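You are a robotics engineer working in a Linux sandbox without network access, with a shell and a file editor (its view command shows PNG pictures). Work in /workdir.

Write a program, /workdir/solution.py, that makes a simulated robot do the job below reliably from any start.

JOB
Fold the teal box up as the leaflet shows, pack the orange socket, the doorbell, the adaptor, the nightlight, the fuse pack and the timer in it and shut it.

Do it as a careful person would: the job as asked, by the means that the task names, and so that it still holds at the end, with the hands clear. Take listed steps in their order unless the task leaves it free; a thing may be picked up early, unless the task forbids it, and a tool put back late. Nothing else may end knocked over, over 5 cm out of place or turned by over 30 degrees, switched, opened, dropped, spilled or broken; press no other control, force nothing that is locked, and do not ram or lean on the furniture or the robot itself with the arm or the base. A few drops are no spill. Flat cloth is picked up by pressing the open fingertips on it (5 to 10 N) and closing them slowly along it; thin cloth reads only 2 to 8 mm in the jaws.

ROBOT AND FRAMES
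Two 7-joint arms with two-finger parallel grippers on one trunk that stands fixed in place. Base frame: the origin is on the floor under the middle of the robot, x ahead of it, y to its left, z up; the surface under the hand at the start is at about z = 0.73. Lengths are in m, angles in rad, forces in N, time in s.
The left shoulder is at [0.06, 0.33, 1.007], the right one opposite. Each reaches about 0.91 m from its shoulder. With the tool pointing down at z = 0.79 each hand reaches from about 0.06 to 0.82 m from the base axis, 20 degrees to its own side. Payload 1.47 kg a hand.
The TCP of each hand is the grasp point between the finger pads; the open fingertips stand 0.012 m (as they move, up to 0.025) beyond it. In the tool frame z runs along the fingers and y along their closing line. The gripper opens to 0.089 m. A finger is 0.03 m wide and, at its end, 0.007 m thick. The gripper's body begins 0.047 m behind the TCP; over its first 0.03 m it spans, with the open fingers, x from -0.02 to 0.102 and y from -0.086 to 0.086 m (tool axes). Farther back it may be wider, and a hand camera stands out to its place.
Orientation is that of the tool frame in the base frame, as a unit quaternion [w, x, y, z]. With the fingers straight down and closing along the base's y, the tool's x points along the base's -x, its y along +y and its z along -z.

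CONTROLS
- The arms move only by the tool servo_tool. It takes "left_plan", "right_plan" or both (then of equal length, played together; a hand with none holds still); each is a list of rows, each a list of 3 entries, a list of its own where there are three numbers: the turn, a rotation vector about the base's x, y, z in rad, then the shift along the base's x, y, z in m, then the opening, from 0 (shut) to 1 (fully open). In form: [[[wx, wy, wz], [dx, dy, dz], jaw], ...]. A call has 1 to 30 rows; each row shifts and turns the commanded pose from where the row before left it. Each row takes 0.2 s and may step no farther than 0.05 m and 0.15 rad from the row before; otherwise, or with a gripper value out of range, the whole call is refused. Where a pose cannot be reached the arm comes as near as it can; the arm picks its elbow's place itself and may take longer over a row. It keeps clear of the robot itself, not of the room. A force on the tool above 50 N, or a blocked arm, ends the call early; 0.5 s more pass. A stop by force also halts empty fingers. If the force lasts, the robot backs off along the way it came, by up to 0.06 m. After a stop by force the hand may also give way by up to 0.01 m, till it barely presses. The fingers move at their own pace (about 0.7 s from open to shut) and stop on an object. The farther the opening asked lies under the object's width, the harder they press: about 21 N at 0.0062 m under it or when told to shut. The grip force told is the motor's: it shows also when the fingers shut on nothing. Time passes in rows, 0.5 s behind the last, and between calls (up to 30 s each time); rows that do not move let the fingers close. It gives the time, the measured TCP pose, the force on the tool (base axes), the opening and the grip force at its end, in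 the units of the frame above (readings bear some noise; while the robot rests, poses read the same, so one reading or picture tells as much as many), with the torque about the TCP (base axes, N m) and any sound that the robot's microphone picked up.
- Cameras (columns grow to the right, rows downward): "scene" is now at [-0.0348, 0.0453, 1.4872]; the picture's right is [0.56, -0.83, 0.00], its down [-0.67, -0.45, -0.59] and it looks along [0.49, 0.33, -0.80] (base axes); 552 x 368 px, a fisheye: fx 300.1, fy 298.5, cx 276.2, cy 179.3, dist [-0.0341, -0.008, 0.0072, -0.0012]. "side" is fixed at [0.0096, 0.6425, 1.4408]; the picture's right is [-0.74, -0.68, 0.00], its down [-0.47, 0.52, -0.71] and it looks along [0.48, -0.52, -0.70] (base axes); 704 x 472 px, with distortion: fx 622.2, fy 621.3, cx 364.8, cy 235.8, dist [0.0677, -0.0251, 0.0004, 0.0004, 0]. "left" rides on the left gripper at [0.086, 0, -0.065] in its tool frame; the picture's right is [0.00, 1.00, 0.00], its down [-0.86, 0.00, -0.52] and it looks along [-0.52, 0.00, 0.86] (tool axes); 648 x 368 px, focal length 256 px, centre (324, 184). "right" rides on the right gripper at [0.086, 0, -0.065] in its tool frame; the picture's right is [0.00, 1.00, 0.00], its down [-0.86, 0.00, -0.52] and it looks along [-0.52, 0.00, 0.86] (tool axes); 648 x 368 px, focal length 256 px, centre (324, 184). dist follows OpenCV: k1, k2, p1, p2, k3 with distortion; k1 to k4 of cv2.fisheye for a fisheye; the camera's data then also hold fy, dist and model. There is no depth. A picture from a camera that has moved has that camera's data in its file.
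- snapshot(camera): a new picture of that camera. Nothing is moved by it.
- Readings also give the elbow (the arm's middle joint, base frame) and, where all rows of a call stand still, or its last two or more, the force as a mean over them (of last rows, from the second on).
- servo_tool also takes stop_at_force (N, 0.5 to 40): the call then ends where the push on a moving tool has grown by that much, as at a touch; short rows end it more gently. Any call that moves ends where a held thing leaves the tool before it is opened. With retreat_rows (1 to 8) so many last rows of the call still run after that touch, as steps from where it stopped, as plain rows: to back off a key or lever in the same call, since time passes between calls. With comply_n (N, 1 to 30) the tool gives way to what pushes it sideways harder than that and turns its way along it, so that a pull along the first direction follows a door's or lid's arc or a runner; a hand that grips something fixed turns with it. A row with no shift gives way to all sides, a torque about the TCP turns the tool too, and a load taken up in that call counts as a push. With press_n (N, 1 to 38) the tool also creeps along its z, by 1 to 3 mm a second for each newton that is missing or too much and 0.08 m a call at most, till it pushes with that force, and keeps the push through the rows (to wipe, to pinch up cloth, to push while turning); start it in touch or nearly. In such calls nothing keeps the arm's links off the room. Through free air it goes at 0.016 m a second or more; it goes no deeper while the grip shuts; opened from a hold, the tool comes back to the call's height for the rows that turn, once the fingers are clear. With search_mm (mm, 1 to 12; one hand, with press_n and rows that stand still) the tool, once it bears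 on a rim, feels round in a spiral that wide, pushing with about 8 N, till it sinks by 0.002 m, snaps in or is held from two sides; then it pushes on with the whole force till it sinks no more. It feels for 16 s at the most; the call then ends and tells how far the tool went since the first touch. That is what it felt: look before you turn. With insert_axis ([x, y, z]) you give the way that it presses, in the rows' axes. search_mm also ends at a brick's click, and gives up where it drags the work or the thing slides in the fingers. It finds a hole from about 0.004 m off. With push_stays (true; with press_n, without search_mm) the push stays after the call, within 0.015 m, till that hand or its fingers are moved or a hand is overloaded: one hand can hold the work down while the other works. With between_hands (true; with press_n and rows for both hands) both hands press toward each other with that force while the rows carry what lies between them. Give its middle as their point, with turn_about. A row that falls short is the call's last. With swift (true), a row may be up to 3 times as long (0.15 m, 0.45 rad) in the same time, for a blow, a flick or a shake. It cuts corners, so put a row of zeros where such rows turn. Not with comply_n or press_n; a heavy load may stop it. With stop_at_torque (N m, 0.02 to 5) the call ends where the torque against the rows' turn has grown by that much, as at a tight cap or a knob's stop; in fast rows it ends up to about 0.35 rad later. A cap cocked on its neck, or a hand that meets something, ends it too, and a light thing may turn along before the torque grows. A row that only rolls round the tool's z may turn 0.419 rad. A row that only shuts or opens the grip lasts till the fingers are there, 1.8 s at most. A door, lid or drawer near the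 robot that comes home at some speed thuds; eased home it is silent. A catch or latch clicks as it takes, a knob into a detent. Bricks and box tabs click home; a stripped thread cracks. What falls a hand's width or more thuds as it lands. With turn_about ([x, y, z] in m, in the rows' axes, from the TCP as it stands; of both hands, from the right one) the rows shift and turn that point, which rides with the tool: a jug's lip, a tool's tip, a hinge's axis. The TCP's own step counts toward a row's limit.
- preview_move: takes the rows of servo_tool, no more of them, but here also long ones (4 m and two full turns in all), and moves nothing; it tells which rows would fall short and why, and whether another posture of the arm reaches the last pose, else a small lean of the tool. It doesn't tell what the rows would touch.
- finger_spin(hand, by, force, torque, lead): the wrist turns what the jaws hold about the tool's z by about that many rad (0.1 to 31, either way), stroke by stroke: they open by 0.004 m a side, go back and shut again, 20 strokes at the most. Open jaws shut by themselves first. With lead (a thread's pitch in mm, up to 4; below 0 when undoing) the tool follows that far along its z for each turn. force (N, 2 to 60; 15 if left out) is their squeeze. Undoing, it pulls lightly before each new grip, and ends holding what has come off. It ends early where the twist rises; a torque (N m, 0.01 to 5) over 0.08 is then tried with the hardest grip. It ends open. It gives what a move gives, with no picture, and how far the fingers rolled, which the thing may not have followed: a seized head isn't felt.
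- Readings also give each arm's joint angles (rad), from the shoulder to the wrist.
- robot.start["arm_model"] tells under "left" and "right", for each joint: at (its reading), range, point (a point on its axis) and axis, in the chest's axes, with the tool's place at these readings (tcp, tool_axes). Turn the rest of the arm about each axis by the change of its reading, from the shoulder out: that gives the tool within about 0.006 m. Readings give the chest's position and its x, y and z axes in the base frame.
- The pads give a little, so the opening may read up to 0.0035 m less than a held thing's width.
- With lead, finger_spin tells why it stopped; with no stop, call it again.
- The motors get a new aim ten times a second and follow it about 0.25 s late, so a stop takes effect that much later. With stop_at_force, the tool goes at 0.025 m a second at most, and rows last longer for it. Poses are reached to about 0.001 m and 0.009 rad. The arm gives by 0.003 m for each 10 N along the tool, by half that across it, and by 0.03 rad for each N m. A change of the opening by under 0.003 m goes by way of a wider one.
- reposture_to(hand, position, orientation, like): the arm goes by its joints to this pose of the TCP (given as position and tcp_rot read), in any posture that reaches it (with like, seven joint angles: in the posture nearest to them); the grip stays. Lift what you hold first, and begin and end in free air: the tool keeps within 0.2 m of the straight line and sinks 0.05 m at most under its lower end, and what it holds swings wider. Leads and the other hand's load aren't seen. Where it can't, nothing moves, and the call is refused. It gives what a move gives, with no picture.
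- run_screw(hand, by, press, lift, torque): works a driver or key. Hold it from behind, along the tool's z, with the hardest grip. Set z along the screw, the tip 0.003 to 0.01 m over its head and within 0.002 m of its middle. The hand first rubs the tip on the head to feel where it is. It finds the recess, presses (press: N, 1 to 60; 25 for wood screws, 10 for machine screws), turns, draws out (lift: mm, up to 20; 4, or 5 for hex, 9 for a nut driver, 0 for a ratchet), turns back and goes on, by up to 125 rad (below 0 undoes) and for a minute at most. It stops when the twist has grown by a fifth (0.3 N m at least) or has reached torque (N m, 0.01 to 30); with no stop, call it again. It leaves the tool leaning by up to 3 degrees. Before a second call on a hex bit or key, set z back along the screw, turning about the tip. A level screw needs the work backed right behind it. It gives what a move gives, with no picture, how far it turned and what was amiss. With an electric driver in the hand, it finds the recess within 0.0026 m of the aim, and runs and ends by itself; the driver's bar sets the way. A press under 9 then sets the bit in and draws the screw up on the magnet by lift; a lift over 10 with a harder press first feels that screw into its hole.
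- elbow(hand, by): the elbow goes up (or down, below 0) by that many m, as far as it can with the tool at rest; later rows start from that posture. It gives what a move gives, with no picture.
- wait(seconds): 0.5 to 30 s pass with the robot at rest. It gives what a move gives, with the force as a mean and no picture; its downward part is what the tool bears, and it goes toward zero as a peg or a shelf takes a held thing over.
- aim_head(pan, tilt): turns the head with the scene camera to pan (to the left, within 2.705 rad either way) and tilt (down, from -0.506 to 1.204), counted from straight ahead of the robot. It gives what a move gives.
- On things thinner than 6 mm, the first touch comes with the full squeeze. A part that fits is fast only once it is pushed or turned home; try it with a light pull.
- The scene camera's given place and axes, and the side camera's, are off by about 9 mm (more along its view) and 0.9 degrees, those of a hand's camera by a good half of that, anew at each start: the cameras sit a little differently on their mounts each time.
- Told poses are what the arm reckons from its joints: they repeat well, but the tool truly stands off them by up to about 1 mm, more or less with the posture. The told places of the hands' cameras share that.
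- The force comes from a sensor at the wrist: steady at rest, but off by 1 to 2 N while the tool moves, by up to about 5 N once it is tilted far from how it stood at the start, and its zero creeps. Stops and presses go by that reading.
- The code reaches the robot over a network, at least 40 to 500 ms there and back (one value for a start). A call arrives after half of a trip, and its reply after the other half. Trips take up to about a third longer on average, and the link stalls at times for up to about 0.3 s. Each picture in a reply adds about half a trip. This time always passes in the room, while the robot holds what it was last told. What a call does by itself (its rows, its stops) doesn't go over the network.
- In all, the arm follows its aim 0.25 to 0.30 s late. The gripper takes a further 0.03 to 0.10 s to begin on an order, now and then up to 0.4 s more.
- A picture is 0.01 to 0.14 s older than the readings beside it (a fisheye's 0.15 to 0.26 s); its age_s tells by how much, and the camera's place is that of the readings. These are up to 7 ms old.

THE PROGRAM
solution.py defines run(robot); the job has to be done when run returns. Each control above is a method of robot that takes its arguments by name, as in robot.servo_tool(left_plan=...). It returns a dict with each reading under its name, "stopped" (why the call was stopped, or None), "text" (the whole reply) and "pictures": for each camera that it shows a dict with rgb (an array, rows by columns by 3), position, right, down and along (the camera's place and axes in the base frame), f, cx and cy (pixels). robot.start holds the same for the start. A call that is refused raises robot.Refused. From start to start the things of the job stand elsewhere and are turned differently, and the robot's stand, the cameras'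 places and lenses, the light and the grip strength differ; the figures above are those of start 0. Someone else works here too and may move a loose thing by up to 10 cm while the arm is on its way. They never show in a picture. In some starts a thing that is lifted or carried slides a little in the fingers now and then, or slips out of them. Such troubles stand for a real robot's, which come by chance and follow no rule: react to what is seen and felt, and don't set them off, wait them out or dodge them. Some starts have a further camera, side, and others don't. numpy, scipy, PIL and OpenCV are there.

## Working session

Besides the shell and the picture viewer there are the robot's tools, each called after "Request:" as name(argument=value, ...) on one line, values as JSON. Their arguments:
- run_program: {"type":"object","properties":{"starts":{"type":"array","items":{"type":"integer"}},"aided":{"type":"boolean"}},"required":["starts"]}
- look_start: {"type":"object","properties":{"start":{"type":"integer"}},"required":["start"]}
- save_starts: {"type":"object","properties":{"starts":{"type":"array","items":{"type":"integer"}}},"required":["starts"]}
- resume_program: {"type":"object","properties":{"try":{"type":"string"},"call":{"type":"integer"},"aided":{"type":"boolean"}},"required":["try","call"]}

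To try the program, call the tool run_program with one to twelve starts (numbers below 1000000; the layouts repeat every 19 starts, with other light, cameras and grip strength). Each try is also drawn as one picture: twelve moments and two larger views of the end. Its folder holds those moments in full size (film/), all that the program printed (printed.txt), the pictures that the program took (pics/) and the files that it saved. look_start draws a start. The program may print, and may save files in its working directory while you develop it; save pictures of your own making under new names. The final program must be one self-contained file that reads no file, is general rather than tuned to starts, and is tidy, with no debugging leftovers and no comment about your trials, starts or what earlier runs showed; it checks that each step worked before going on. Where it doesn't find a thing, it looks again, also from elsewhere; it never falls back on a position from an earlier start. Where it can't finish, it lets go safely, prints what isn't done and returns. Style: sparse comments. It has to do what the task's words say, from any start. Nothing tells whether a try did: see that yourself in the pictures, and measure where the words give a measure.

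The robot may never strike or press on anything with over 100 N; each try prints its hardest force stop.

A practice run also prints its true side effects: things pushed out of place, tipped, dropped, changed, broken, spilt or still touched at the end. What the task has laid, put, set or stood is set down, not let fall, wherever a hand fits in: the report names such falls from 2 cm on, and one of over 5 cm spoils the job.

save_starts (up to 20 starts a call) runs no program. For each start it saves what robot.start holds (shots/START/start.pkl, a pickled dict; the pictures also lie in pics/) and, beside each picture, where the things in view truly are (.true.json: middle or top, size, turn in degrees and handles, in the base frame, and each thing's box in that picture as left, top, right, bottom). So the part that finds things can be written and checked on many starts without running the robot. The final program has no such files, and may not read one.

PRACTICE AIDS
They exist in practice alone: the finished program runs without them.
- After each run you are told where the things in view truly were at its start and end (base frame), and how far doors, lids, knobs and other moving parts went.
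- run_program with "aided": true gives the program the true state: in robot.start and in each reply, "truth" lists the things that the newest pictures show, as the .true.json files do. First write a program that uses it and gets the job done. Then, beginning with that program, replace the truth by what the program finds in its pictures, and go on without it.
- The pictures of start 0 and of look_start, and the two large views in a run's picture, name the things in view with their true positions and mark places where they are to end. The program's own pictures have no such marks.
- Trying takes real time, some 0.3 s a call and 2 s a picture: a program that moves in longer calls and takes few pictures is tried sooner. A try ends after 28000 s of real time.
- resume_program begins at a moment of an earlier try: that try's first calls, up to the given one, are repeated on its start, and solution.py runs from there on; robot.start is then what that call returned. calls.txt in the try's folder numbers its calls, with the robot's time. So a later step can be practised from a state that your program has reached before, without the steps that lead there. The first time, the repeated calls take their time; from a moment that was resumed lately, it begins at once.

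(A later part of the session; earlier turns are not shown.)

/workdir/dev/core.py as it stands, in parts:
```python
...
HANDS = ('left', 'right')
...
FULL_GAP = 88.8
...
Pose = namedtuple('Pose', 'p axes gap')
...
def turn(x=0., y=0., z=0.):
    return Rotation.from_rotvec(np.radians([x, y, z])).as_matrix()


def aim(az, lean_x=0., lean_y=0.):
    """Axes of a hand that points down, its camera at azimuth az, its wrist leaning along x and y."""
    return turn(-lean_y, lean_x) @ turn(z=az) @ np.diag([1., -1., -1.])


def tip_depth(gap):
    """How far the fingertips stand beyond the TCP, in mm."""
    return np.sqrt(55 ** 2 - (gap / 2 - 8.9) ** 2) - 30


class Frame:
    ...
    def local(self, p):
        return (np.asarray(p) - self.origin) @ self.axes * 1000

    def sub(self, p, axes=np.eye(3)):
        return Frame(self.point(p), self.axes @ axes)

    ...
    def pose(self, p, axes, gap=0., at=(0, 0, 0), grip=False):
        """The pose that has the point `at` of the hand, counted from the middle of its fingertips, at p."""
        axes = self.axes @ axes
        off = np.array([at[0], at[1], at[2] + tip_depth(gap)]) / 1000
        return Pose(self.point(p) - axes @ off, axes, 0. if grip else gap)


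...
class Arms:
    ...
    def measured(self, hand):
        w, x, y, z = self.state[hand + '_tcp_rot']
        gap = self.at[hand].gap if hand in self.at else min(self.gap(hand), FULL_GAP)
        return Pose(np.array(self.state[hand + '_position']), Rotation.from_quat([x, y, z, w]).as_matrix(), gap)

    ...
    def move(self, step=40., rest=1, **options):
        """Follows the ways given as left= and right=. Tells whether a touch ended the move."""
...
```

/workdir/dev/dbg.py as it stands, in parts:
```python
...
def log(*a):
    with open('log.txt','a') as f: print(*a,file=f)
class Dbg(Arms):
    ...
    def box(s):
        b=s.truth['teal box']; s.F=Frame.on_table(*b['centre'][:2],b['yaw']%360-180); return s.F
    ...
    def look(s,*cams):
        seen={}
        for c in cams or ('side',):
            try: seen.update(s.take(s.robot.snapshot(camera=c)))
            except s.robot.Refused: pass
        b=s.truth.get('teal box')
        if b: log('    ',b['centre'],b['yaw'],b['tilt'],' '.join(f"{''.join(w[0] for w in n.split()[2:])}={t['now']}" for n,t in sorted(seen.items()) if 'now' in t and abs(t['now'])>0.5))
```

View /workdir/tmp/a.png

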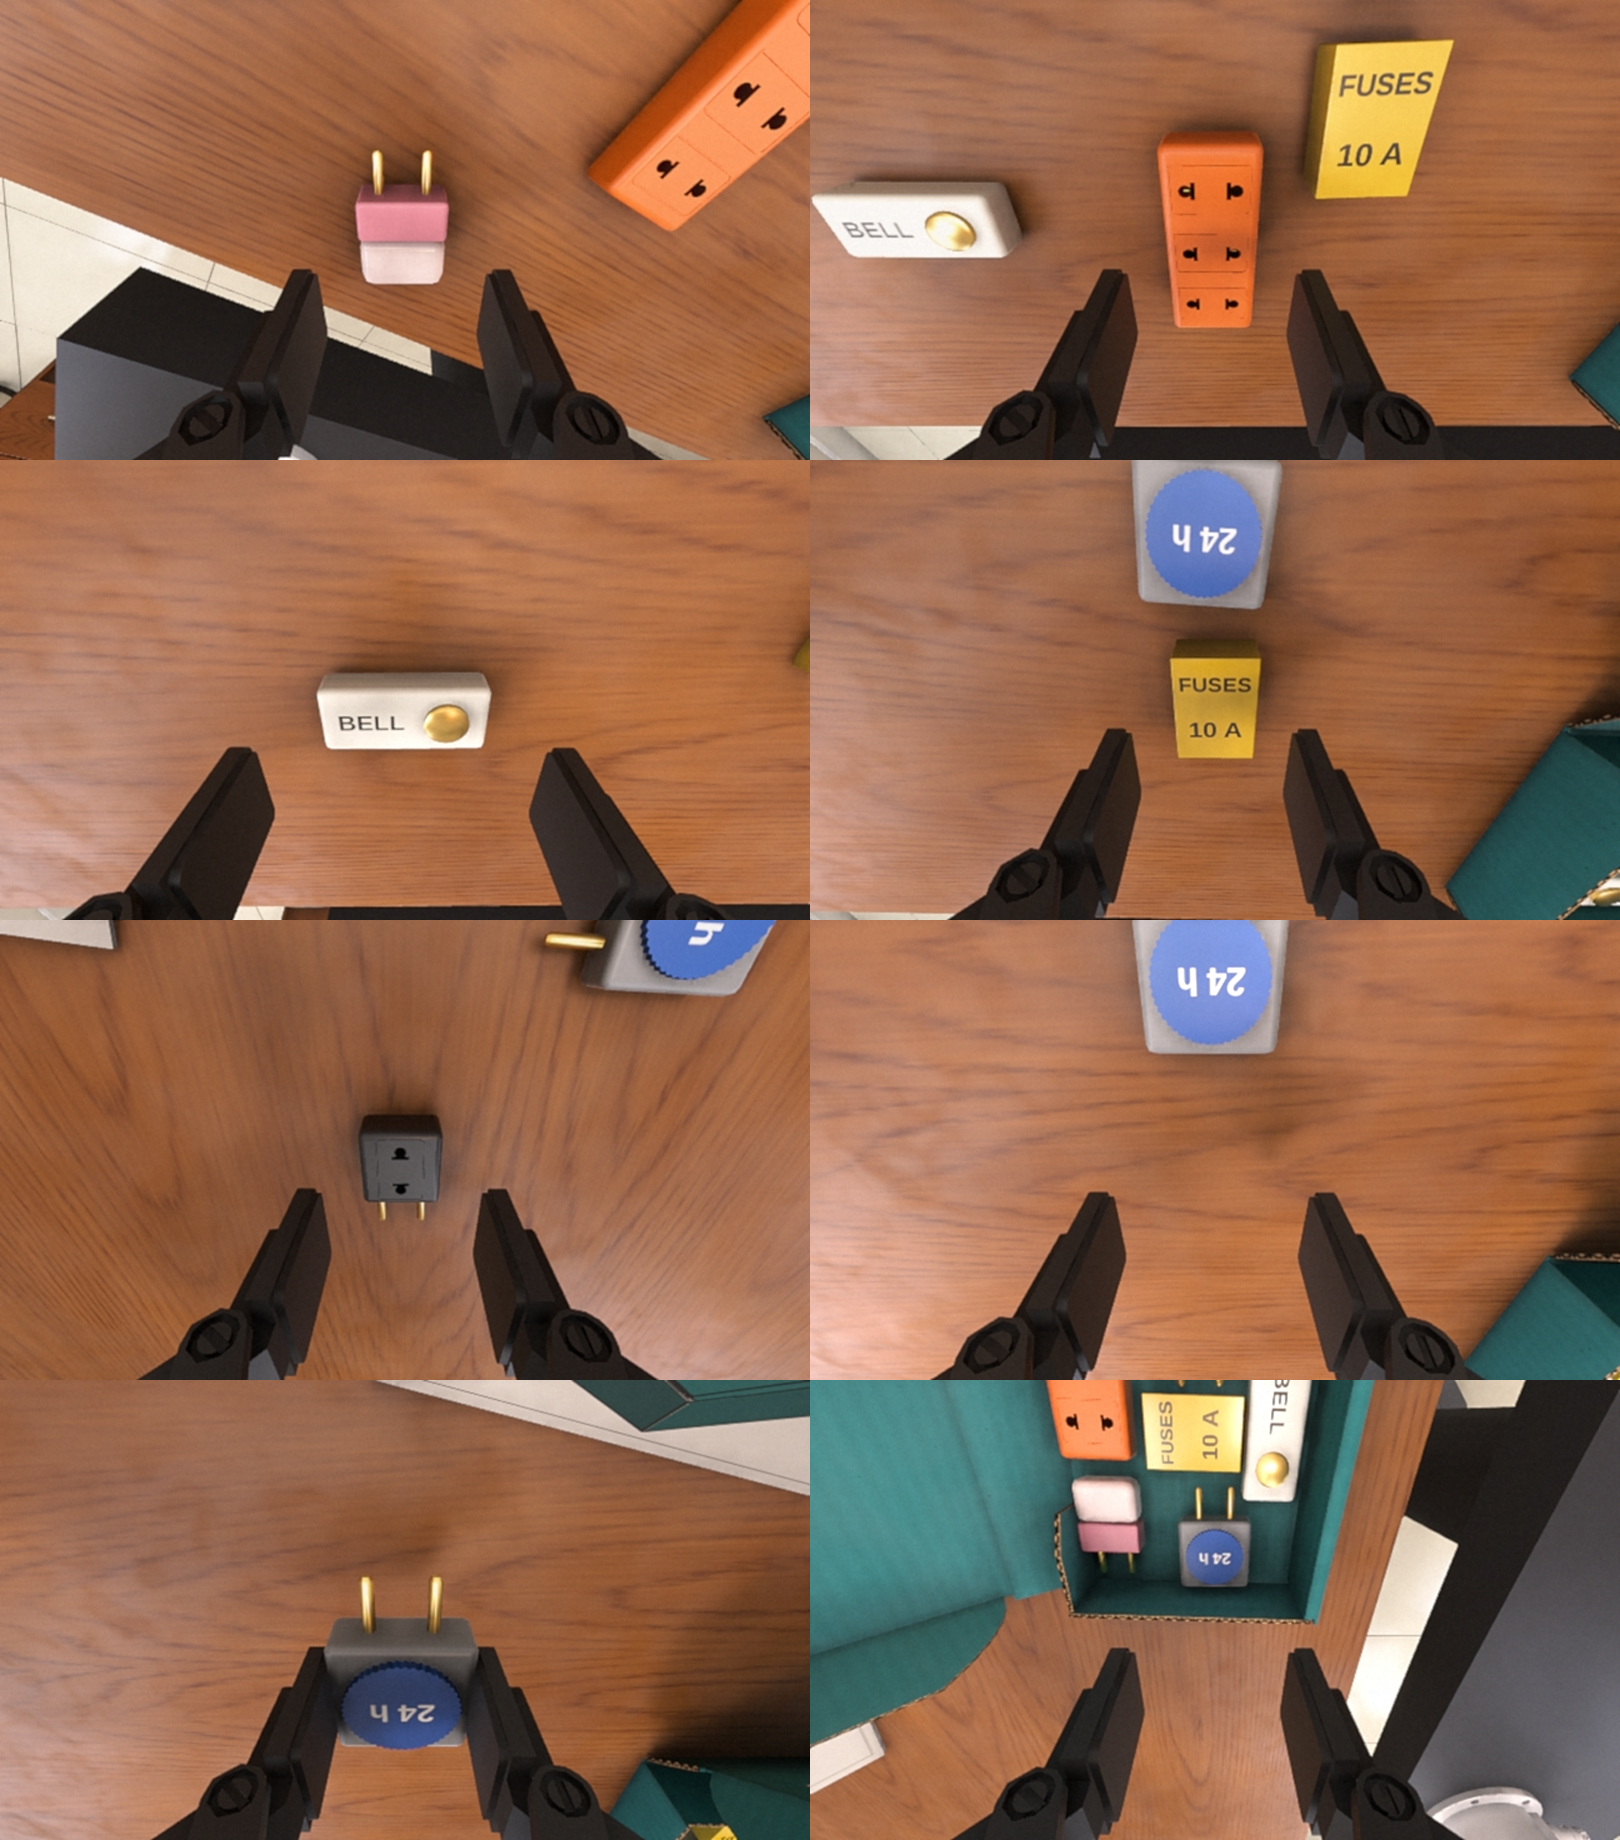

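```bash
cd /workdir && cat > dev/e1.py <<'E'
import pickle
def run(robot):
    a=Dbg(robot); a.look('scene'); box=a.box(); shots=[]
    def snap(tag):
        for h in HANDS:
            r=robot.snapshot(camera=h); shots.append((tag,h,r['pictures'][h],a.measured(h),r.get('truth')))
    P=lambda x,y,z,az,gap=FULL_GAP:Pose(np.array([x,y,z]),aim(az),gap)
    a.move(left=P(.40,.22,1.0,-179),right=P(.40,-.17,1.0,179),rest=2,tag='A'); snap('A')
    a.move(left=P(.46,.22,1.0,0),right=P(.46,-.17,1.0,0),rest=2,tag='B'); snap('B')
    x,y=min(box.origin[0],.5),box.origin[1]
    a.move(left=P(x-.03,y+.12,.90,80),right=P(x-.03,y-.2,.90,-80),rest=2,tag='C'); snap('C')
    a.move(left=P(x-.03,y+.12,.95,0),right=P(x-.03,y-.2,.95,0))
    a.move(left=P(x-.03,y+.16,.90,-90),right=P(x-.03,y-.24,.90,90),rest=2,tag='D'); snap('D')
    pickle.dump([(t,h,c,tuple(p),tr) for t,h,c,p,tr in shots],open('shots.pkl','wb'))
    a.move(left=P(.38,.35,1.0,0))
    at=lambda f,z:f.pose((0,-40,z),aim(0),70)
    a.move(right=[at(box,150),at(box,15)],tag='over')
    a.move(right=at(box,-5),stop_at_force=4,tag='touch')
    z=box.local(a.at['right'].p)[2]-tip_depth(70)
    a.move(right=at(box,z-3),rest=2,tag='press')
    a.move(right=at(box,z-4),rest=2,tag='press')
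    g=box.sub((0,-20,0),turn(z=-box.yaw*0.3+3))
    a.move(right=at(g,z-4),step=8,rest=2,tag='drag')
    a.move(right=at(g,100),tag='up'); a.look('right','scene')
    log('goal',g.origin,g.yaw)
E
dev/mk dev/e1.py
```

```text
(no output)
```

Request:
run_program(starts=[0,2,5,16], aided=true)

```text
start 0: the program ran to its end; ended at 42 s after 24 calls; force stops 0; side effects: none; picture: runs/039_start0/film.png
truly, at the start (base frame, m): teal box middle [0.36, 0.038, 0.731], turned 174.0 degrees; orange socket middle [0.27, 0.306, 0.74], turned -83.0 degrees; teal box inside top [0.36, 0.037, 0.733], turned 174.0 degrees; doorbell middle [0.373, 0.267, 0.74], turned 12.0 degrees; adaptor middle [0.495, 0.377, 0.74], turned -111.0 degrees; nightlight middle [0.389, 0.363, 0.74], turned 30.0 degrees; fuse pack middle [0.614, 0.217, 0.74], turned 171.0 degrees; timer middle [0.523, 0.25, 0.74], turned 76.0 degrees; teal box left front ear middle [0.486, 0.125, 0.731], turned to -0.0 degrees (shut 90.0, open 0.0); teal box left side middle [0.475, 0.026, 0.731], turned to 0.0 degrees (shut 90.0, open 0.0); teal box front wall middle [0.371, 0.137, 0.731], turned to -0.0 degrees (shut 90.0, open 0.0); teal box wall top middle [0.374, 0.164, 0.731], turned to -0.0 degrees (shut 90.0, open 0.0); teal box inner wall middle [0.377, 0.192, 0.731], turned to -0.0 degrees (shut 90.0, open 0.0); box leaflet middle [0.658, -0.075, 0.863], turned -92.0 degrees; teal box left back ear middle [0.464, -0.072, 0.731], turned to 0.0 degrees (shut 90.0, open 0.0); teal box back wall middle [0.349, -0.06, 0.731], turned to -0.0 degrees (shut 90.0, open 0.0)
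truly, at the end (base frame, m): teal box middle [0.36, 0.027, 0.731], turned 175.0 degrees; orange socket middle [0.27, 0.306, 0.74], turned -83.0 degrees; teal box inside top [0.36, 0.025, 0.733], turned 175.0 degrees; doorbell middle [0.373, 0.267, 0.74], turned 12.0 degrees; adaptor middle [0.495, 0.377, 0.74], turned -111.0 degrees; nightlight middle [0.389, 0.363, 0.74], turned 30.0 degrees; fuse pack middle [0.614, 0.217, 0.74], turned 171.0 degrees; timer middle [0.523, 0.25, 0.74], turned 76.0 degrees; teal box back wall middle [0.351, -0.071, 0.732], turned to 0.0 degrees (shut 90.0, open 0.0); teal box left back ear middle [0.467, -0.081, 0.732], turned to 0.1 degrees (shut 90.0, open 0.0); teal box left side middle [0.476, 0.017, 0.732], turned to 0.1 degrees (shut 90.0, open 0.0); teal box right back ear middle [0.236, -0.061, 0.732], turned to 0.1 degrees (shut 90.0, open 0.0); teal box right side middle [0.244, 0.037, 0.732], turned to 0.1 degrees (shut 90.0, open 0.0); teal box lid middle [0.343, -0.164, 0.732], turned to -0.0 degrees (shut 90.0, open 0.0); teal box front wall middle [0.368, 0.125, 0.732], turned to 0.0 degrees (shut 90.0, open 0.0); teal box wall top middle [0.371, 0.153, 0.732], turned to -0.0 degrees (shut 90.0, open 0.0)
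truly, parts that move: teal box left front ear turns from 90 (shut) to 0 (open) degrees: -0 at the start, -0 to -0 on the way, -0 at the end; teal box left side turns from 90 (shut) to 0 (open) degrees: 0 at the start, 0 to 0.1 on the way, 0.1 at the end; teal box front wall turns from 90 (shut) to 0 (open) degrees: -0 at the start, -0 to -0 on the way, 0 at the end; teal box wall top turns from 90 (shut) to 0 (open) degrees: -0 at the start, -0 to -0 on the way, -0 at the end; teal box inner wall turns from 90 (shut) to 0 (open) degrees: -0 at the start, -0 to -0 on the way, -0 at the end; teal box left back ear turns from 90 (shut) to 0 (open) degrees: 0 at the start, 0 to 0.1 on the way, 0.1 at the end; teal box back wall turns from 90 (shut) to 0 (open) degrees: -0 at the start, -0 to -0 on the way, 0 at the end; teal box left lid wing turns from 90 (shut) to 0 (open) degrees: 0 at the start, 0 to 0 on the way, 0 at the end

start 2: the program ran to its end; ended at 37 s after 24 calls; force stops 0; side effects: none; picture: runs/039_start2/film.png
truly, at the start (base frame, m): teal box middle [0.483, -0.193, 0.731], turned 179.0 degrees; orange socket middle [0.496, 0.066, 0.74], turned -170.0 degrees; teal box inside top [0.483, -0.195, 0.733], turned 179.0 degrees; doorbell middle [0.564, 0.179, 0.74], turned 115.0 degrees; adaptor middle [0.726, 0.12, 0.74], turned 20.0 degrees; nightlight middle [0.711, -0.037, 0.74], turned -155.0 degrees; fuse pack middle [0.386, 0.167, 0.74], turned 161.0 degrees; timer middle [0.611, 0.03, 0.74], turned -99.0 degrees; teal box front wall middle [0.484, -0.094, 0.731], turned to -0.0 degrees (shut 90.0, open 0.0); teal box right side middle [0.367, -0.191, 0.731], turned to 0.0 degrees (shut 90.0, open 0.0);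 teal box right front ear middle [0.368, -0.091, 0.731], turned to -0.0 degrees (shut 90.0, open 0.0); teal box wall top middle [0.485, -0.066, 0.731], turned to -0.0 degrees (shut 90.0, open 0.0); teal box inner wall middle [0.485, -0.039, 0.731], turned to -0.0 degrees (shut 90.0, open 0.0); teal box back wall middle [0.481, -0.292, 0.731], turned to -0.0 degrees (shut 90.0, open 0.0); teal box right back ear middle [0.365, -0.289, 0.731], turned to 0.0 degrees (shut 90.0, open 0.0); teal box left side middle [0.599, -0.195, 0.731], turned to 0.0 degrees (shut 90.0, open 0.0)
truly, at the end (base frame, m): teal box middle [0.486, -0.205, 0.732], turned -180.0 degrees; orange socket middle [0.496, 0.066, 0.74], turned -170.0 degrees; teal box inside top [0.486, -0.206, 0.733], turned -180.0 degrees; doorbell middle [0.564, 0.179, 0.74], turned 115.0 degrees; adaptor middle [0.726, 0.12, 0.74], turned 20.0 degrees; nightlight middle [0.711, -0.037, 0.74], turned -155.0 degrees; fuse pack middle [0.386, 0.167, 0.74], turned 161.0 degrees; timer middle [0.611, 0.03, 0.74], turned -99.0 degrees; teal box back wall middle [0.486, -0.304, 0.732], turned to -0.0 degrees (shut 90.0, open 0.0); teal box right side middle [0.37, -0.205, 0.732], turned to 0.2 degrees (shut 90.0, open 0.0); teal box right back ear middle [0.37, -0.303, 0.732], turned to 0.1 degrees (shut 90.0, open 0.0); teal box left side middle [0.602, -0.204, 0.732], turned to 0.1 degrees (shut 90.0, open 0.0); teal box left back ear middle [0.602, -0.303, 0.732], turned to 0.1 degrees (shut 90.0, open 0.0); teal box lid middle [0.486, -0.397, 0.732], turned to 0.0 degrees (shut 90.0, open 0.0); teal box front wall middle [0.485, -0.106, 0.732], turned to 0.0 degrees (shut 90.0, open 0.0); teal box wall top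 middle [0.485, -0.078, 0.732], turned to -0.0 degrees (shut 90.0, open 0.0)
truly, parts that move: teal box front wall turns from 90 (shut) to 0 (open) degrees: -0 at the start, -0 to -0 on the way, 0 at the end; teal box right side turns from 90 (shut) to 0 (open) degrees: 0 at the start, 0 to 0.2 on the way, 0.2 at the end; teal box right front ear turns from 90 (shut) to 0 (open) degrees: -0 at the start, -0 to -0 on the way, -0 at the end; teal box wall top turns from 90 (shut) to 0 (open) degrees: -0 at the start, -0 to -0 on the way, -0 at the end; teal box inner wall turns from 90 (shut) to 0 (open) degrees: -0 at the start, -0 to -0 on the way, -0 at the end; teal box back wall turns from 90 (shut) to 0 (open) degrees: -0 at the start, -0 to -0 on the way, -0 at the end; teal box right back ear turns from 90 (shut) to 0 (open) degrees: 0 at the start, 0 to 0.1 on the way, 0.1 at the end; teal box left side turns from 90 (shut) to 0 (open) degrees: 0 at the start, 0 to 0.1 on the way, 0.1 at the end

start 5: the program ran to its end; ended at 32 s after 24 calls; force stops 0; side effects: none; picture: runs/039_start5/film.png
truly, at the start (base frame, m): teal box middle [0.459, -0.228, 0.731], turned -148.0 degrees; orange socket middle [0.62, 0.209, 0.74], turned 11.0 degrees; teal box inside top [0.46, -0.229, 0.733], turned -148.0 degrees; doorbell middle [0.399, 0.097, 0.74], turned -127.0 degrees; adaptor middle [0.619, 0.091, 0.74], turned 102.0 degrees; nightlight middle [0.35, -0.037, 0.74], turned -87.0 degrees; fuse pack middle [0.483, 0.017, 0.74], turned -74.0 degrees; timer middle [0.612, 0.003, 0.74], turned 32.0 degrees; teal box front wall middle [0.406, -0.144, 0.731], turned to -0.0 degrees (shut 90.0, open 0.0); teal box wall top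 middle [0.391, -0.121, 0.731], turned to -0.0 degrees (shut 90.0, open 0.0); teal box inner wall middle [0.377, -0.097, 0.731], turned to -0.0 degrees (shut 90.0, open 0.0); teal box right front ear middle [0.307, -0.205, 0.731], turned to -0.0 degrees (shut 90.0, open 0.0); teal box right side middle [0.36, -0.29, 0.731], turned to 0.0 degrees (shut 90.0, open 0.0); teal box left front ear middle [0.504, -0.081, 0.731], turned to -0.0 degrees (shut 90.0, open 0.0); teal box left side middle [0.557, -0.166, 0.731], turned to 0.0 degrees (shut 90.0, open 0.0); teal box back wall middle [0.511, -0.311, 0.731], turned to -0.0 degrees (shut 90.0, open 0.0)
truly, at the end (base frame, m): teal box middle [0.465, -0.236, 0.731], turned -149.0 degrees; orange socket middle [0.62, 0.209, 0.74], turned 11.0 degrees; teal box inside top [0.466, -0.237, 0.733], turned -149.0 degrees; doorbell middle [0.399, 0.097, 0.74], turned -127.0 degrees; adaptor middle [0.619, 0.091, 0.74], turned 102.0 degrees; nightlight middle [0.35, -0.037, 0.74], turned -87.0 degrees; fuse pack middle [0.483, 0.017, 0.74], turned -74.0 degrees; timer middle [0.612, 0.003, 0.74], turned 32.0 degrees; teal box back wall middle [0.515, -0.321, 0.732], turned to 0.0 degrees (shut 90.0, open 0.0); teal box right side middle [0.365, -0.295, 0.732], turned to 0.1 degrees (shut 90.0, open 0.0); teal box right back ear middle [0.415, -0.38, 0.732], turned to 0.1 degrees (shut 90.0, open 0.0); teal box left side middle [0.565, -0.177, 0.732], turned to 0.0 degrees (shut 90.0, open 0.0); teal box left back ear middle [0.615, -0.261, 0.732], turned to 0.1 degrees (shut 90.0, open 0.0); teal box lid middle [0.563, -0.401, 0.732], turned to -0.0 degrees (shut 90.0, open 0.0); teal box front wall middle [0.415, -0.151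, 0.732], turned to -0.0 degrees (shut 90.0, open 0.0); teal box wall top middle [0.4, -0.127, 0.732], turned to -0.0 degrees (shut 90.0, open 0.0)
truly, parts that move: teal box front wall turns from 90 (shut) to 0 (open) degrees: -0 at the start, -0 to -0 on the way, -0 at the end; teal box wall top turns from 90 (shut) to 0 (open) degrees: -0 at the start, -0 to -0 on the way, -0 at the end; teal box inner wall turns from 90 (shut) to 0 (open) degrees: -0 at the start, -0 to -0 on the way, -0 at the end; teal box right front ear turns from 90 (shut) to 0 (open) degrees: -0 at the start, -0 to -0 on the way, -0 at the end; teal box right side turns from 90 (shut) to 0 (open) degrees: 0 at the start, 0 to 0.1 on the way, 0.1 at the end; teal box left front ear turns from 90 (shut) to 0 (open) degrees: -0 at the start, -0 to -0 on the way, -0 at the end; teal box left side turns from 90 (shut) to 0 (open) degrees: 0 at the start, 0 to 0 on the way, 0 at the end; teal box back wall turns from 90 (shut) to 0 (open) degrees: -0 at the start, -0 to -0 on the way, 0 at the end

start 16: the program ran to its end; ended at 41 s after 24 calls; force stops 0; side effects: none; picture: runs/039_start16/film.png
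truly, at the start (base frame, m): teal box middle [0.402, 0.021, 0.731], turned -154.0 degrees; orange socket middle [0.325, 0.209, 0.74], turned -152.0 degrees; teal box inside top [0.403, 0.02, 0.733], turned -154.0 degrees; doorbell middle [0.557, 0.164, 0.74], turned -104.0 degrees; adaptor middle [0.645, 0.248, 0.74], turned 165.0 degrees; nightlight middle [0.278, 0.352, 0.74], turned 3.0 degrees; fuse pack middle [0.504, 0.29, 0.74], turned 30.0 degrees; timer middle [0.438, 0.189, 0.743], turned -67.0 degrees; teal box back wall middle [0.445, -0.067, 0.731], turned to -0.0 degrees (shut 90.0, open 0.0); teal box right side middle [0.298, -0.03, 0.731], turned to 0.0 degrees (shut 90.0, open 0.0); teal box right back ear middle [0.341, -0.118, 0.731], turned to 0.0 degrees (shut 90.0, open 0.0); teal box front wall middle [0.359, 0.11, 0.731], turned to -0.0 degrees (shut 90.0, open 0.0); teal box left side middle [0.506, 0.072, 0.731], turned to -0.0 degrees (shut 90.0, open 0.0); teal box lid middle [0.486, -0.151, 0.731], turned to 0.0 degrees (shut 90.0, open 0.0); teal box left back ear middle [0.549, -0.016, 0.731], turned to 0.0 degrees (shut 90.0, open 0.0); teal box right front ear middle [0.254, 0.06, 0.731], turned to -0.0 degrees (shut 90.0, open 0.0)
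truly, at the end (base frame, m): teal box middle [0.406, 0.013, 0.731], turned -154.0 degrees; orange socket middle [0.325, 0.209, 0.74], turned -152.0 degrees; teal box inside top [0.407, 0.011, 0.733], turned -154.0 degrees; doorbell middle [0.557, 0.164, 0.74], turned -104.0 degrees; adaptor middle [0.645, 0.248, 0.74], turned 165.0 degrees; nightlight middle [0.278, 0.352, 0.74], turned 3.0 degrees; fuse pack middle [0.504, 0.29, 0.74], turned 30.0 degrees; timer middle [0.442, 0.182, 0.743], turned -70.0 degrees; teal box back wall middle [0.449, -0.076, 0.732], turned to 0.0 degrees (shut 90.0, open 0.0); teal box right back ear middle [0.344, -0.126, 0.732], turned to 0.1 degrees (shut 90.0, open 0.0); teal box right side middle [0.301, -0.037, 0.732], turned to 0.0 degrees (shut 90.0, open 0.0); teal box left back ear middle [0.553, -0.026, 0.732], turned to 0.1 degrees (shut 90.0, open 0.0); teal box left side middle [0.511, 0.063, 0.732], turned to 0.0 degrees (shut 90.0, open 0.0); teal box lid middle [0.489, -0.161, 0.732], turned to -0.0 degrees (shut 90.0, open 0.0); teal box front wall middle [0.363, 0.102, 0.731], turned to 0.0 degrees (shut 90.0, open 0.0); teal box right lid wing middle [0.395, -0.209, 0.732], turned to 0.0 degrees (shut 90.0, open 0.0)
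truly, parts that move: teal box back wall turns from 90 (shut) to 0 (open) degrees: -0 at the start, -0 to -0 on the way, 0 at the end; teal box right side turns from 90 (shut) to 0 (open) degrees: 0 at the start, 0 to 0 on the way, 0 at the end; teal box right back ear turns from 90 (shut) to 0 (open) degrees: 0 at the start, 0 to 0.1 on the way, 0.1 at the end; teal box front wall turns from 90 (shut) to 0 (open) degrees: -0 at the start, -0 to -0 on the way, 0 at the end; teal box left side turns from 90 (shut) to 0 (open) degrees: -0 at the start, -0 to -0 on the way, 0 at the end; teal box lid turns from 90 (shut) to 0 (open) degrees: 0 at the start, 0 to 0 on the way, -0 at the end; teal box left back ear turns from 90 (shut) to 0 (open) degrees: 0 at the start, 0 to 0.1 on the way, 0.1 at the end; teal box right front ear turns from 90 (shut) to 0 (open) degrees: -0 at the start, -0 to -0 on the way, -0 at the end
```

```bash
cd /workdir; for d in $(ls -d runs/* | tail -4); do echo == $d; cat $d/log.txt | cut -c1-250 | sed 's/  */ /g; s/\[ /[/g'; tail -3 $d/printed.txt; ls -la --time-style=full-iso $d/calls.txt; done
```

```text
== runs/039_start0
 [0.36, 0.038, 0.731] 174.0 0 
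[10.9] A |l [22. 185.8 272.4] e[1.2 0.6 2.4] F[-0.3 0.2 0. ] gap 88.8 |r [61.9 -201.8 268.8] e[0.4 0.8 -1.2] F[0.3 0. 0.3] gap 88.8
[16.9] B |l [81.2 192.3 272.6] e[0.8 0.9 2.6] F[-0.1 -0. 0.1] gap 88.8 |r [121.2 -195.4 268.6] e[-0. 1. -1.4] F[0.2 -0.5 0.2] gap 88.8
[20.3] C |l [-41.4 117.8 172.1] e[0.9 1.6 2.1] F[0.1 0. 0.1] gap 88.8 |r [-9.2 -201.6 168.5] e[-0.3 0.5 -1.5] F[0.4 0.1 0.1] gap 88.8
[23.5] |l [-41.4 117. 222.5] e[1. 0.8 2.5] F[-0.4 -0. 0.3] gap 88.8 |r [-9. -201.7 219.1] e[-0. 0.3 -0.9] F[-0.3 0.2 -0.1] gap 88.8
[27.0] D |l [-45.4 156.4 171.7] e[1.2 0.4 1.7] F[-0.1 -0.1 0.2] gap 88.8 |r [-4.6 -240.7 168.3] e[0.2 1.1 -1.7] F[-0. 0.1 0.1] gap 88.8
[30.6] |l [-11.1 313.7 270.9] e[1.6 1.3 0.9] F[-0.1 -0. 0.2] gap 88.8
[34.6] over |r [0.3 -38.2 32. ] e[0.3 1.8 -1.4] F[0.1 0.2 0.3] gap 70.0
[36.1] touch |r [0.5 -38.2 21.4] e[0. 0. 0.] F[-0.4 -0.3 1.4] gap 70.0 || touch
[37.4] press |r [0.6 -38.5 21.1] e[0.6 1.5 2.7] F[0.2 0.9 5. ] gap 70.8
[38.6] press |r [0.6 -38.6 20.9] e[0.6 1.4 3.5] F[-0.3 -0.2 7.1] gap 71.2
[40.2] drag |r [4.3 -57.1 21.1] e[0.9 2.8 3.7] F[-0.5 2.4 6.6] gap 71.2
[41.7] up |r [3. -60.5 118.1] e[-0.3 -0.7 -0.3] F[-0.6 -0.4 -0.3] gap 70.0
 [0.36, 0.027, 0.731] 175.0 0 
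goal [0.3579 0.0181 0.73 ] -1.2000000000000006
-rw-r--r-- 1 agent agent 471 1970-01-01 00:00:00.000000000 +0000 runs/039_start0/calls.txt
== runs/039_start16
 [0.402, 0.021, 0.731] -154.0 0 
[10.9] A |l [85.8 182.1 267.8] e[0.4 2.4 -2.2] F[-0. 0.1 0.3] gap 88.9 |r [-84.5 -168.5 268.7] e[1. 2.3 -1.3] F[0.2 0.1 0.1] gap 88.9
[16.9] B |l [139.9 155.4 267.9] e[0.5 2. -2.1] F[-0. -0.1 -0.2] gap 88.9 |r [-31.2 -194.9 268.9] e[0.4 2.2 -1.1] F[0.1 -0.3 -0.2] gap 88.9
[20.3] C |l [25.9 123.6 167.6] e[0.2 2.6 -2.4] F[0. -0.2 -0.4] gap 88.9 |r [-114.3 -165.3 168.7] e[0.3 1.3 -1.3] F[-0.3 0. 0.3] gap 88.9
[23.4] |l [26. 122.6 217.9] e[0.3 1.6 -2.1] F[0. -0.4 -0.6] gap 88.9 |r [-114. -164.4 218.7] e[0.6 2.2 -1.3] F[-0.1 -0.2 -0.1] gap 88.9
[26.9] D |l [43.4 158.6 166.8] e[0.3 1.7 -3.2] F[-0.2 -0.7 -0.1] gap 88.9 |r [-131.7 -199.7 168.3] e[0.5 2.9 -1.7] F[0. 0.1 -0.2] gap 88.9
[30.5] |l [125.4 307.2 267.3] e[0.9 1.9 -2.7] F[0.1 -0.2 0.1] gap 88.9
[33.7] over |r [0.5 -37.2 31.6] e[0.5 2.8 -1.8] F[0.4 -0.2 0.1] gap 70.0
[35.1] touch |r [0.7 -37.5 21.6] e[0. 0. 0.] F[-0.2 -0.4 1.2] gap 70.0 || touch
[36.3] press |r [0.6 -38. 21.3] e[0.6 2. 2.7] F[0.4 1.5 4.8] gap 70.3
[37.6] press |r [0.6 -38.1 21.3] e[0.6 1.9 3.7] F[-0.7 1.3 7.2] gap 70.7
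[39.4] drag |r [-2.6 -57.1 21.3] e[0.7 2.7 3.7] F[0.2 1.9 5.3] gap 70.3
[40.8] up |r [-4.3 -59.4 118.5] e[-0.9 0.4 0.1] F[-0. -0.1 0. ] gap 70.0
 [0.406, 0.013, 0.731] -154.0 0 
goal [0.4108 0.003 0.73 ] 21.200000000000003
-rw-r--r-- 1 agent agent 471 1970-01-01 00:00:00.000000000 +0000 runs/039_start16/calls.txt
== runs/039_start2
 [0.483, -0.193, 0.731] 179.0 0 
[1.9] A |l [-90. 410.8 270.3] e[0.2 -0.7 0.3] F[0. -0.1 0.2] gap 88.8 |r [-84. 21.5 269.9] e[-0.6 -0. -0.1] F[0. -0.1 0.2] gap 88.8
[8.4] B |l [-29.9 412.4 270.3] e[0.3 -0.1 0.3] F[-0.1 0.1 0.1] gap 88.8 |r [-23.9 22.7 269.6] e[-0.5 0.1 -0.4] F[-0.2 -0.2 0. ] gap 88.8
[12.2] C |l [-32.8 118.5 170.7] e[-0.7 -0.9 0.7] F[0. -0.1 0.3] gap 88.8 |r [-26.9 -200.5 169.8] e[-0.4 -0. -0.2] F[-0.2 -0.2 0.2] gap 88.8
[15.9] |l [-32.2 119. 220.4] e[-0.1 -0.5 0.4] F[-0.1 0.2 -0.1] gap 88.8 |r [-26.6 -200.6 219.9] e[-0.1 -0.1 -0.1] F[-0.2 -0.1 0.2] gap 88.8
[19.5] D |l [-33.1 158.7 169.7] e[-0.3 -0.7 -0.3] F[-0.1 -0.1 0.1] gap 88.8 |r [-25.9 -239.8 169.3] e[-0.1 0.7 -0.7] F[-0.3 -0.2 0.2] gap 88.8
[23.7] |l [-112.9 540.8 269.6] e[-0.4 -0.3 -0.4] F[0. 0. 0.2] gap 88.8
[27.9] over |r [-1. -39.2 32.6] e[-1. 0.8 -0.8] F[-0.1 -0.5 0.3] gap 70.0
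[29.4] touch |r [-1.1 -39.1 21.6] e[0. 0. 0.] F[-0.3 -0.5 1. ] gap 70.0 || touch
[30.8] press |r [0.7 -39.7 21.1] e[0.7 0.3 2.5] F[-2.8 0.6 6.9] gap 70.8
[32.2] press |r [0.7 -39.8 20.9] e[0.7 0.2 3.3] F[-3.7 -0.1 9.8] gap 71.2
[34.0] drag |r [4.5 -58.5 20.8] e[2.2 1.4 3.2] F[-0.2 2.5 8. ] gap 71.2
[36.5] up |r [0.7 -59.1 116.8] e[-1.6 0.8 -1.6] F[-0.1 -0.2 0.1] gap 70.0
 [0.486, -0.205, 0.732] -180.0 0 
goal [0.4827 -0.213 0.73 ] 2.3000000000000003
-rw-r--r-- 1 agent agent 466 1970-01-01 00:00:00.000000000 +0000 runs/039_start2/calls.txt
== runs/039_start5
 [0.459, -0.228, 0.731] -148.0 0 
[1.8] A |l [187.4 410.8 269.8] e[0. -0.4 -0.2] F[0.2 -0. 0.2] gap 88.7 |r [-20. 79.9 270. ] e[-0.7 -0.5 0. ] F[0. -0.4 -0.1] gap 88.7
[7.7] B |l [238.4 379.3 270.5] e[0.2 -0.1 0.5] F[-0.1 0.2 0.3] gap 88.7 |r [31.2 48.9 269.6] e[-0.3 0.2 -0.4] F[-0.2 0. 0.1] gap 88.7
[11.0] C |l [38.1 117.8 169.7] e[-0. 0.1 -0.3] F[-0.2 0. 0. ] gap 88.7 |r [-132.2 -154. 170.1] e[-0.7 -0.2 0.1] F[-0.2 0.1 0.2] gap 88.7
[14.1] |l [38.3 117.2 220.2] e[0.2 -0.5 0.2] F[0.1 -0.2 0.1] gap 88.7 |r [-132.2 -154.3 219.9] e[-0.8 -0.6 -0.1] F[-0.1 0.2 0.1] gap 88.7
[17.5] D |l [58.7 150.9 169.7] e[-0.6 -0.7 -0.3] F[-0.2 -0.1 0. ] gap 88.7 |r [-152.9 -187.9 169.5] e[-0.3 -0.3 -0.5] F[-0.1 0.3 0.6] gap 88.7
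[21.0] |l [238.5 531.3 269.1] e[-0.8 -0.8 -0.9] F[-0.3 -0.1 0. ] gap 88.7
[24.2] over |r [-0.3 -39.5 32.6] e[-0.3 0.5 -0.8] F[-0.3 -0.4 0.2] gap 70.1
[25.6] touch |r [-0. -39.7 21.6] e[0. 0. 0.] F[-0.5 0.2 1.4] gap 70.1 || touch
[26.9] press |r [0.2 -40.1 21.2] e[0.2 -0.1 2.6] F[-2. 0.6 7.4] gap 70.7
[28.1] press |r [0. -40.3 21.1] e[0. -0.3 3.5] F[-3.6 1.8 10.4] gap 71.6
[29.7] drag |r [-2.5 -58.6 21. ] e[2.1 1.2 3.4] F[0.6 2.8 8.5] gap 71.3
[32.0] up |r [-5.8 -57.9 116.8] e[-1.2 1.8 -1.6] F[0.4 0.2 0.1] gap 70.1
 [0.465, -0.236, 0.731] -149.0 0 
goal [0.4696 -0.245 0.73 ] 25.4
-rw-r--r-- 1 agent agent 466 1970-01-01 00:00:00.000000000 +0000 runs/039_start5/calls.txt
```

```bash
cd /workdir
cat > dev/e1.py <<'E'
def run(robot):
    a=Dbg(robot); a.look('scene'); box=a.box()
    a.move(right=Pose(np.array([.4,-.17,1.0]),aim(90),70))
    sg=1
    for gap,lean in ((70,20),(70,30),(70,40),(70,50),(0,40)):
        at=lambda f,z:f.pose((0,-40,z),aim(-90,0,-lean),gap,at=(15,0,-1.5))
        a.move(right=[at(box,100),at(box,15)],tag=f'over {gap} {lean}',rest=2); a.at['right']=a.measured('right')
        a.move(right=at(box,-5),stop_at_force=3,tag='touch')
        z=box.local(a.at['right'].p+a.at['right'].axes@np.array([15,0,tip_depth(gap)-1.5])/1000)[2]; log('z',z)
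        a.move(right=at(box,z-3),rest=2,tag='press')
        g=box.sub((0,-30*sg,0),turn(z=-10*sg)); sg=-sg
        a.move(right=at(g,z-3),step=8,rest=2,tag='drag')
        a.move(right=at(g,100),tag='up'); a.look('scene'); box=a.box()
        log('goal',g.origin,g.yaw)
E
dev/mk dev/e1.py; python3 - <<'E'
import pickle,numpy as np
for s in range(19):
    st=pickle.load(open(f'shots/{s}/start.pkl','rb'))
    print(s,[(np.round(st[h+'_position'],2).tolist(),np.round(st[h+'_tcp_rot'],1).tolist(),np.degrees(st[h+'_joint angles'][6]).round()) for h in('left','right')])
E
```

```text
0 [([0.44, 0.46, 1.01], [0.0, -0.0, 1.0, 0.0], np.float64(155.0)), ([0.45, 0.09, 1.02], [0.0, -0.0, 1.0, 0.0], np.float64(-132.0))]
1 [([0.43, 0.45, 1.01], [-0.0, -0.0, 1.0, -0.0], np.float64(148.0)), ([0.46, 0.02, 1.02], [0.0, 0.0, 1.0, 0.0], np.float64(-138.0))]
2 [([0.42, 0.2, 1.07], [0.0, 0.0, 1.0, 0.0], np.float64(-147.0)), ([0.44, -0.15, 1.04], [0.0, -0.0, 1.0, 0.0], np.float64(-141.0))]
3 [([0.49, 0.21, 0.99], [0.0, 0.0, 1.0, 0.0], np.float64(-139.0)), ([0.42, -0.18, 1.02], [0.0, -0.0, 1.0, 0.0], np.float64(-139.0))]
4 [([0.48, 0.22, 0.98], [0.0, 0.0, 1.0, 0.0], np.float64(-146.0)), ([0.44, -0.13, 1.06], [0.0, 0.0, 1.0, 0.0], np.float64(-149.0))]
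5 [([0.44, 0.14, 1.05], [0.0, 0.0, 1.0, 0.0], np.float64(-151.0)), ([0.43, -0.18, 1.02], [0.0, 0.0, 1.0, 0.0], np.float64(-139.0))]
6 [([0.39, 0.25, 1.07], [0.0, 0.0, 1.0, 0.0], np.float64(-155.0)), ([0.46, -0.08, 0.99], [0.0, -0.0, 1.0, 0.0], np.float64(-148.0))]
7 [([0.25, 0.68, 1.04], [-0.0, 0.0, 1.0, -0.0], np.float64(122.0)), ([0.39, -0.05, 1.06], [0.0, 0.0, 1.0, 0.0], np.float64(-140.0))]
8 [([0.47, 0.29, 1.0], [0.0, 0.0, 1.0, 0.0], np.float64(-152.0)), ([0.38, -0.1, 1.07], [0.0, 0.0, 1.0, 0.0], np.float64(-141.0))]
9 [([0.45, 0.44, 1.02], [0.0, 0.0, 1.0, 0.0], np.float64(159.0)), ([0.46, -0.03, 1.04], [-0.0, 0.0, 1.0, 0.0], np.float64(-142.0))]
10 [([0.41, 0.22, 1.07], [0.0, 0.0, 1.0, 0.0], np.float64(-149.0)), ([0.39, -0.06, 1.07], [0.0, 0.0, 1.0, 0.0], np.float64(-141.0))]
11 [([0.46, 0.28, 1.05], [-0.0, -0.0, 1.0, 0.0], np.float64(-154.0)), ([0.43, -0.18, 1.01], [0.0, -0.0, 1.0, 0.0], np.float64(-139.0))]
12 [([0.5, 0.32, 0.99], [0.0, -0.0, 1.0, 0.0], np.float64(-162.0)), ([0.48, -0.1, 1.02], [0.0, -0.0, 1.0, 0.0], np.float64(-151.0))]
13 [([0.49, 0.22, 0.99], [0.0, 0.0, 1.0, 0.0], np.float64(-139.0)), ([0.44, -0.16, 1.01], [0.0, 0.0, 1.0, 0.0], np.float64(-141.0))]
14 [([0.41, 0.21, 1.07], [0.0, 0.0, 1.0, -0.0], np.float64(-156.0)), ([0.45, -0.12, 0.98], [0.0, 0.0, 1.0, 0.0], np.float64(-151.0))]
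15 [([0.5, 0.4, 1.0], [-0.0, -0.0, 1.0, 0.0], np.float64(167.0)), ([0.46, -0.03, 0.96], [-0.0, 0.0, 1.0, -0.0], np.float64(-141.0))]
16 [([0.43, 0.47, 1.0], [0.0, 0.0, 1.0, 0.0], np.float64(144.0)), ([0.39, -0.03, 1.07], [0.0, -0.0, 1.0, 0.0], np.float64(-138.0))]
17 [([0.41, 0.22, 1.07], [0.0, 0.0, 1.0, 0.0], np.float64(-151.0)), ([0.42, -0.19, 1.01], [0.0, 0.0, 1.0, 0.0], np.float64(-139.0))]
18 [([0.53, 0.34, 0.98], [0.0, -0.0, 1.0, 0.0], np.float64(-159.0)), ([0.46, -0.05, 0.97], [0.0, 0.0, 1.0, 0.0], np.float64(-144.0))]
```

Request:
run_program(starts=[18], aided=true)

```text
start 18: the program ran to its end; ended at 54 s after 33 calls; force stops 0; side effects: none; picture: runs/040_start18/film.png
truly, at the start (base frame, m): teal box middle [0.434, -0.07, 0.731], turned 176.0 degrees; orange socket middle [0.421, 0.162, 0.74], turned 11.0 degrees; teal box inside top [0.434, -0.072, 0.733], turned 176.0 degrees; doorbell middle [0.477, 0.298, 0.74], turned -66.0 degrees; adaptor middle [0.375, 0.316, 0.74], turned 89.0 degrees; nightlight middle [0.652, 0.225, 0.74], turned -63.0 degrees; fuse pack middle [0.553, 0.176, 0.74], turned -64.0 degrees; timer middle [0.663, 0.132, 0.74], turned 130.0 degrees; teal box front wall middle [0.441, 0.028, 0.731], turned to -0.0 degrees (shut 90.0, open 0.0); teal box left side middle [0.55, -0.078, 0.731], turned to 0.0 degrees (shut 90.0, open 0.0); teal box wall top middle [0.442, 0.056, 0.731], turned to -0.0 degrees (shut 90.0, open 0.0); teal box left front ear middle [0.556, 0.021, 0.731], turned to -0.0 degrees (shut 90.0, open 0.0); teal box back wall middle [0.427, -0.169, 0.731], turned to -0.0 degrees (shut 90.0, open 0.0); teal box inner wall middle [0.444, 0.084, 0.731], turned to -0.0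 degrees (shut 90.0, open 0.0); teal box right side middle [0.318, -0.062, 0.731], turned to 0.0 degrees (shut 90.0, open 0.0); teal box left back ear middle [0.542, -0.176, 0.731], turned to 0.0 degrees (shut 90.0, open 0.0)
truly, at the end (base frame, m): teal box middle [0.439, -0.088, 0.732], turned 178.0 degrees; orange socket middle [0.421, 0.162, 0.74], turned 11.0 degrees; teal box inside top [0.439, -0.089, 0.733], turned 178.0 degrees; doorbell middle [0.477, 0.298, 0.74], turned -66.0 degrees; adaptor middle [0.375, 0.316, 0.74], turned 89.0 degrees; nightlight middle [0.652, 0.225, 0.74], turned -63.0 degrees; fuse pack middle [0.553, 0.176, 0.74], turned -64.0 degrees; timer middle [0.663, 0.132, 0.74], turned 130.0 degrees; teal box back wall middle [0.435, -0.186, 0.732], turned to 0.0 degrees (shut 90.0, open 0.0); teal box right back ear middle [0.319, -0.181, 0.732], turned to 0.1 degrees (shut 90.0, open 0.0); teal box right side middle [0.323, -0.083, 0.732], turned to 0.2 degrees (shut 90.0, open 0.0); teal box left back ear middle [0.551, -0.191, 0.732], turned to 0.2 degrees (shut 90.0, open 0.0); teal box left side middle [0.555, -0.093, 0.732], turned to 0.3 degrees (shut 90.0, open 0.0); teal box lid middle [0.431, -0.28, 0.732], turned to -0.0 degrees (shut 90.0, open 0.0); teal box front wall middle [0.443, 0.011, 0.731], turned to 0.0 degrees (shut 90.0, open 0.0); teal box right lid wing middle [0.326, -0.279, 0.732], turned to 0.5 degrees (shut 90.0, open 0.0)
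truly, parts that move: teal box front wall turns from 90 (shut) to 0 (open) degrees: -0 at the start, -0 to -0 on the way, 0 at the end; teal box left side turns from 90 (shut) to 0 (open) degrees: 0 at the start, 0 to 0.3 on the way, 0.3 at the end; teal box wall top turns from 90 (shut) to 0 (open) degrees: -0 at the start, -0 to -0 on the way, 0 at the end; teal box left front ear turns from 90 (shut) to 0 (open) degrees: -0 at the start, -0 to -0 on the way, -0 at the end; teal box back wall turns from 90 (shut) to 0 (open) degrees: -0 at the start, -0 to -0 on the way, 0 at the end; teal box inner wall turns from 90 (shut) to 0 (open) degrees: -0 at the start, -0 to -0 on the way, -0 at the end; teal box right side turns from 90 (shut) to 0 (open) degrees: 0 at the start, 0 to 0.2 on the way, 0.2 at the end; teal box left back ear turns from 90 (shut) to 0 (open) degrees: 0 at the start, 0 to 0.2 on the way, 0.2 at the end
```

```bash
cd /workdir && dev/L
```

```text
 [0.434, -0.07, 0.731] 176.0 0 
[3.6] |r [-26.9 -102.2 271. ] e[0. -0.1 1. ] F[0.5 0.2 0. ] gap 69.8
[11.3] over 70 20 |r [-0.2 -33.1 37.6] e[-0.2 -1.4 1.6] F[0.2 0.3 0.3] gap 69.8
[12.9] touch |r [0.1 -32.6 25.7] e[0. 0. 0.] F[0.4 0.4 1.3] gap 69.8 || touch
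z 4.693928103350231
[14.2] press |r [0.5 -31.6 25.2] e[0.5 0. 2.5] F[-0.6 -1.1 6.8] gap 70.6
[16.1] drag |r [-5.3 -58.8 25.3] e[0.2 2.4 2.6] F[1.1 3.2 6.1] gap 70.6
[17.7] up |r [-6.3 -61.3 120.7] e[-0.8 -0.1 -0.3] F[0. 0.9 0.3] gap 69.8
 [0.43, -0.087, 0.731] 175.0 0 
goal [0.4319 -0.0999 0.73 ] -13.999999999999998
[20.3] over 70 30 |r [-0.4 -35.3 37.1] e[-0.4 0.2 -0. ] F[0.4 1.1 0.6] gap 69.8
[21.8] touch |r [-0.7 -35.5 26.6] e[0. 0. 0.] F[0.5 0.8 1.5] gap 69.8 || touch
z 4.456054823076872
[23.2] press |r [0.3 -35.2 26. ] e[0.3 0.3 2.4] F[-2.4 -0. 7.8] gap 71.0
[25.1] drag |r [7.9 -5.6 25.5] e[1.8 -0.7 1.9] F[-0.3 -2.7 7.9] gap 71.0
[26.7] up |r [6.5 -4.6 121.9] e[0.4 0.3 -0.2] F[0.5 0.7 0.6] gap 69.8
 [0.437, -0.067, 0.731] 176.0 0 
goal [0.4326 -0.0571 0.73 ] 4.999999999999998
[29.2] over 70 40 |r [0. -39. 37.5] e[0. 0.4 -0.1] F[0.4 1.2 0.3] gap 69.8
[30.8] touch |r [-0. -39.5 26.8] e[0. 0. 0.] F[0.5 0.4 2.1] gap 69.8 || touch
z 4.199327160984145
[32.1] press |r [0.9 -39. 26.5] e[0.9 0.4 2.7] F[-1.5 0.1 8. ] gap 71.0
[34.0] drag |r [-5.1 -66.2 26.5] e[1.7 2.6 2.7] F[1.9 3.4 5.9] gap 69.8
[35.5] up |r [-6.1 -68.9 122.5] e[0.7 -0.1 -0.1] F[0.1 1.4 0.2] gap 69.8
 [0.433, -0.084, 0.731] 176.0 0 
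goal [0.4349 -0.0969 0.73 ] -13.999999999999998
[38.2] over 70 50 |r [0.7 -43.1 36.9] e[0.7 0.3 -0.5] F[0.5 1.4 0.7] gap 69.8
[39.5] touch |r [-0.1 -43. 33.1] e[0. 0. 0.] F[-0.3 1.5 2.4] gap 69.8 || touch
z 10.706789953951246
[40.8] press |r [0.5 -43.1 32. ] e[0.5 0.2 1.9] F[-2. 1.9 6.9] gap 69.8
[42.8] drag |r [8.6 -13.8 31.5] e[1.1 -1.2 1.4] F[-1.1 -1.5 8. ] gap 69.8
[44.3] up |r [7.8 -13.2 122.4] e[0.3 -0.5 0. ] F[0.5 1.1 0.6] gap 69.8
 [0.443, -0.069, 0.732] 178.0 0 
goal [0.4351 -0.0541 0.73 ] 5.999999999999998
[46.9] over 0 40 |r [0.5 -43.2 42.3] e[0.5 -0.1 0.2] F[0.5 1. 0.8] gap 0.0
[48.5] touch |r [0.1 -43.5 31.1] e[0. 0. 0.] F[0.7 0.9 1.3] gap 0.0 || touch
z 4.02262799220976
[49.8] press |r [0.4 -43.3 30.8] e[0.4 -0.2 2.7] F[-1.8 -0.9 8.1] gap 0.0
[51.8] drag |r [-6.6 -70.7 30.8] e[0.9 1.8 2.7] F[0.5 3.9 6.4] gap 0.0
[53.5] up |r [-7.4 -72.4 126.5] e[0.1 0.1 -0.6] F[0.2 1.4 0.4] gap 0.0
 [0.439, -0.088, 0.732] 178.0 0 
goal [0.442 -0.099 0.73 ] -11.999999999999998
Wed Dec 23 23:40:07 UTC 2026
```

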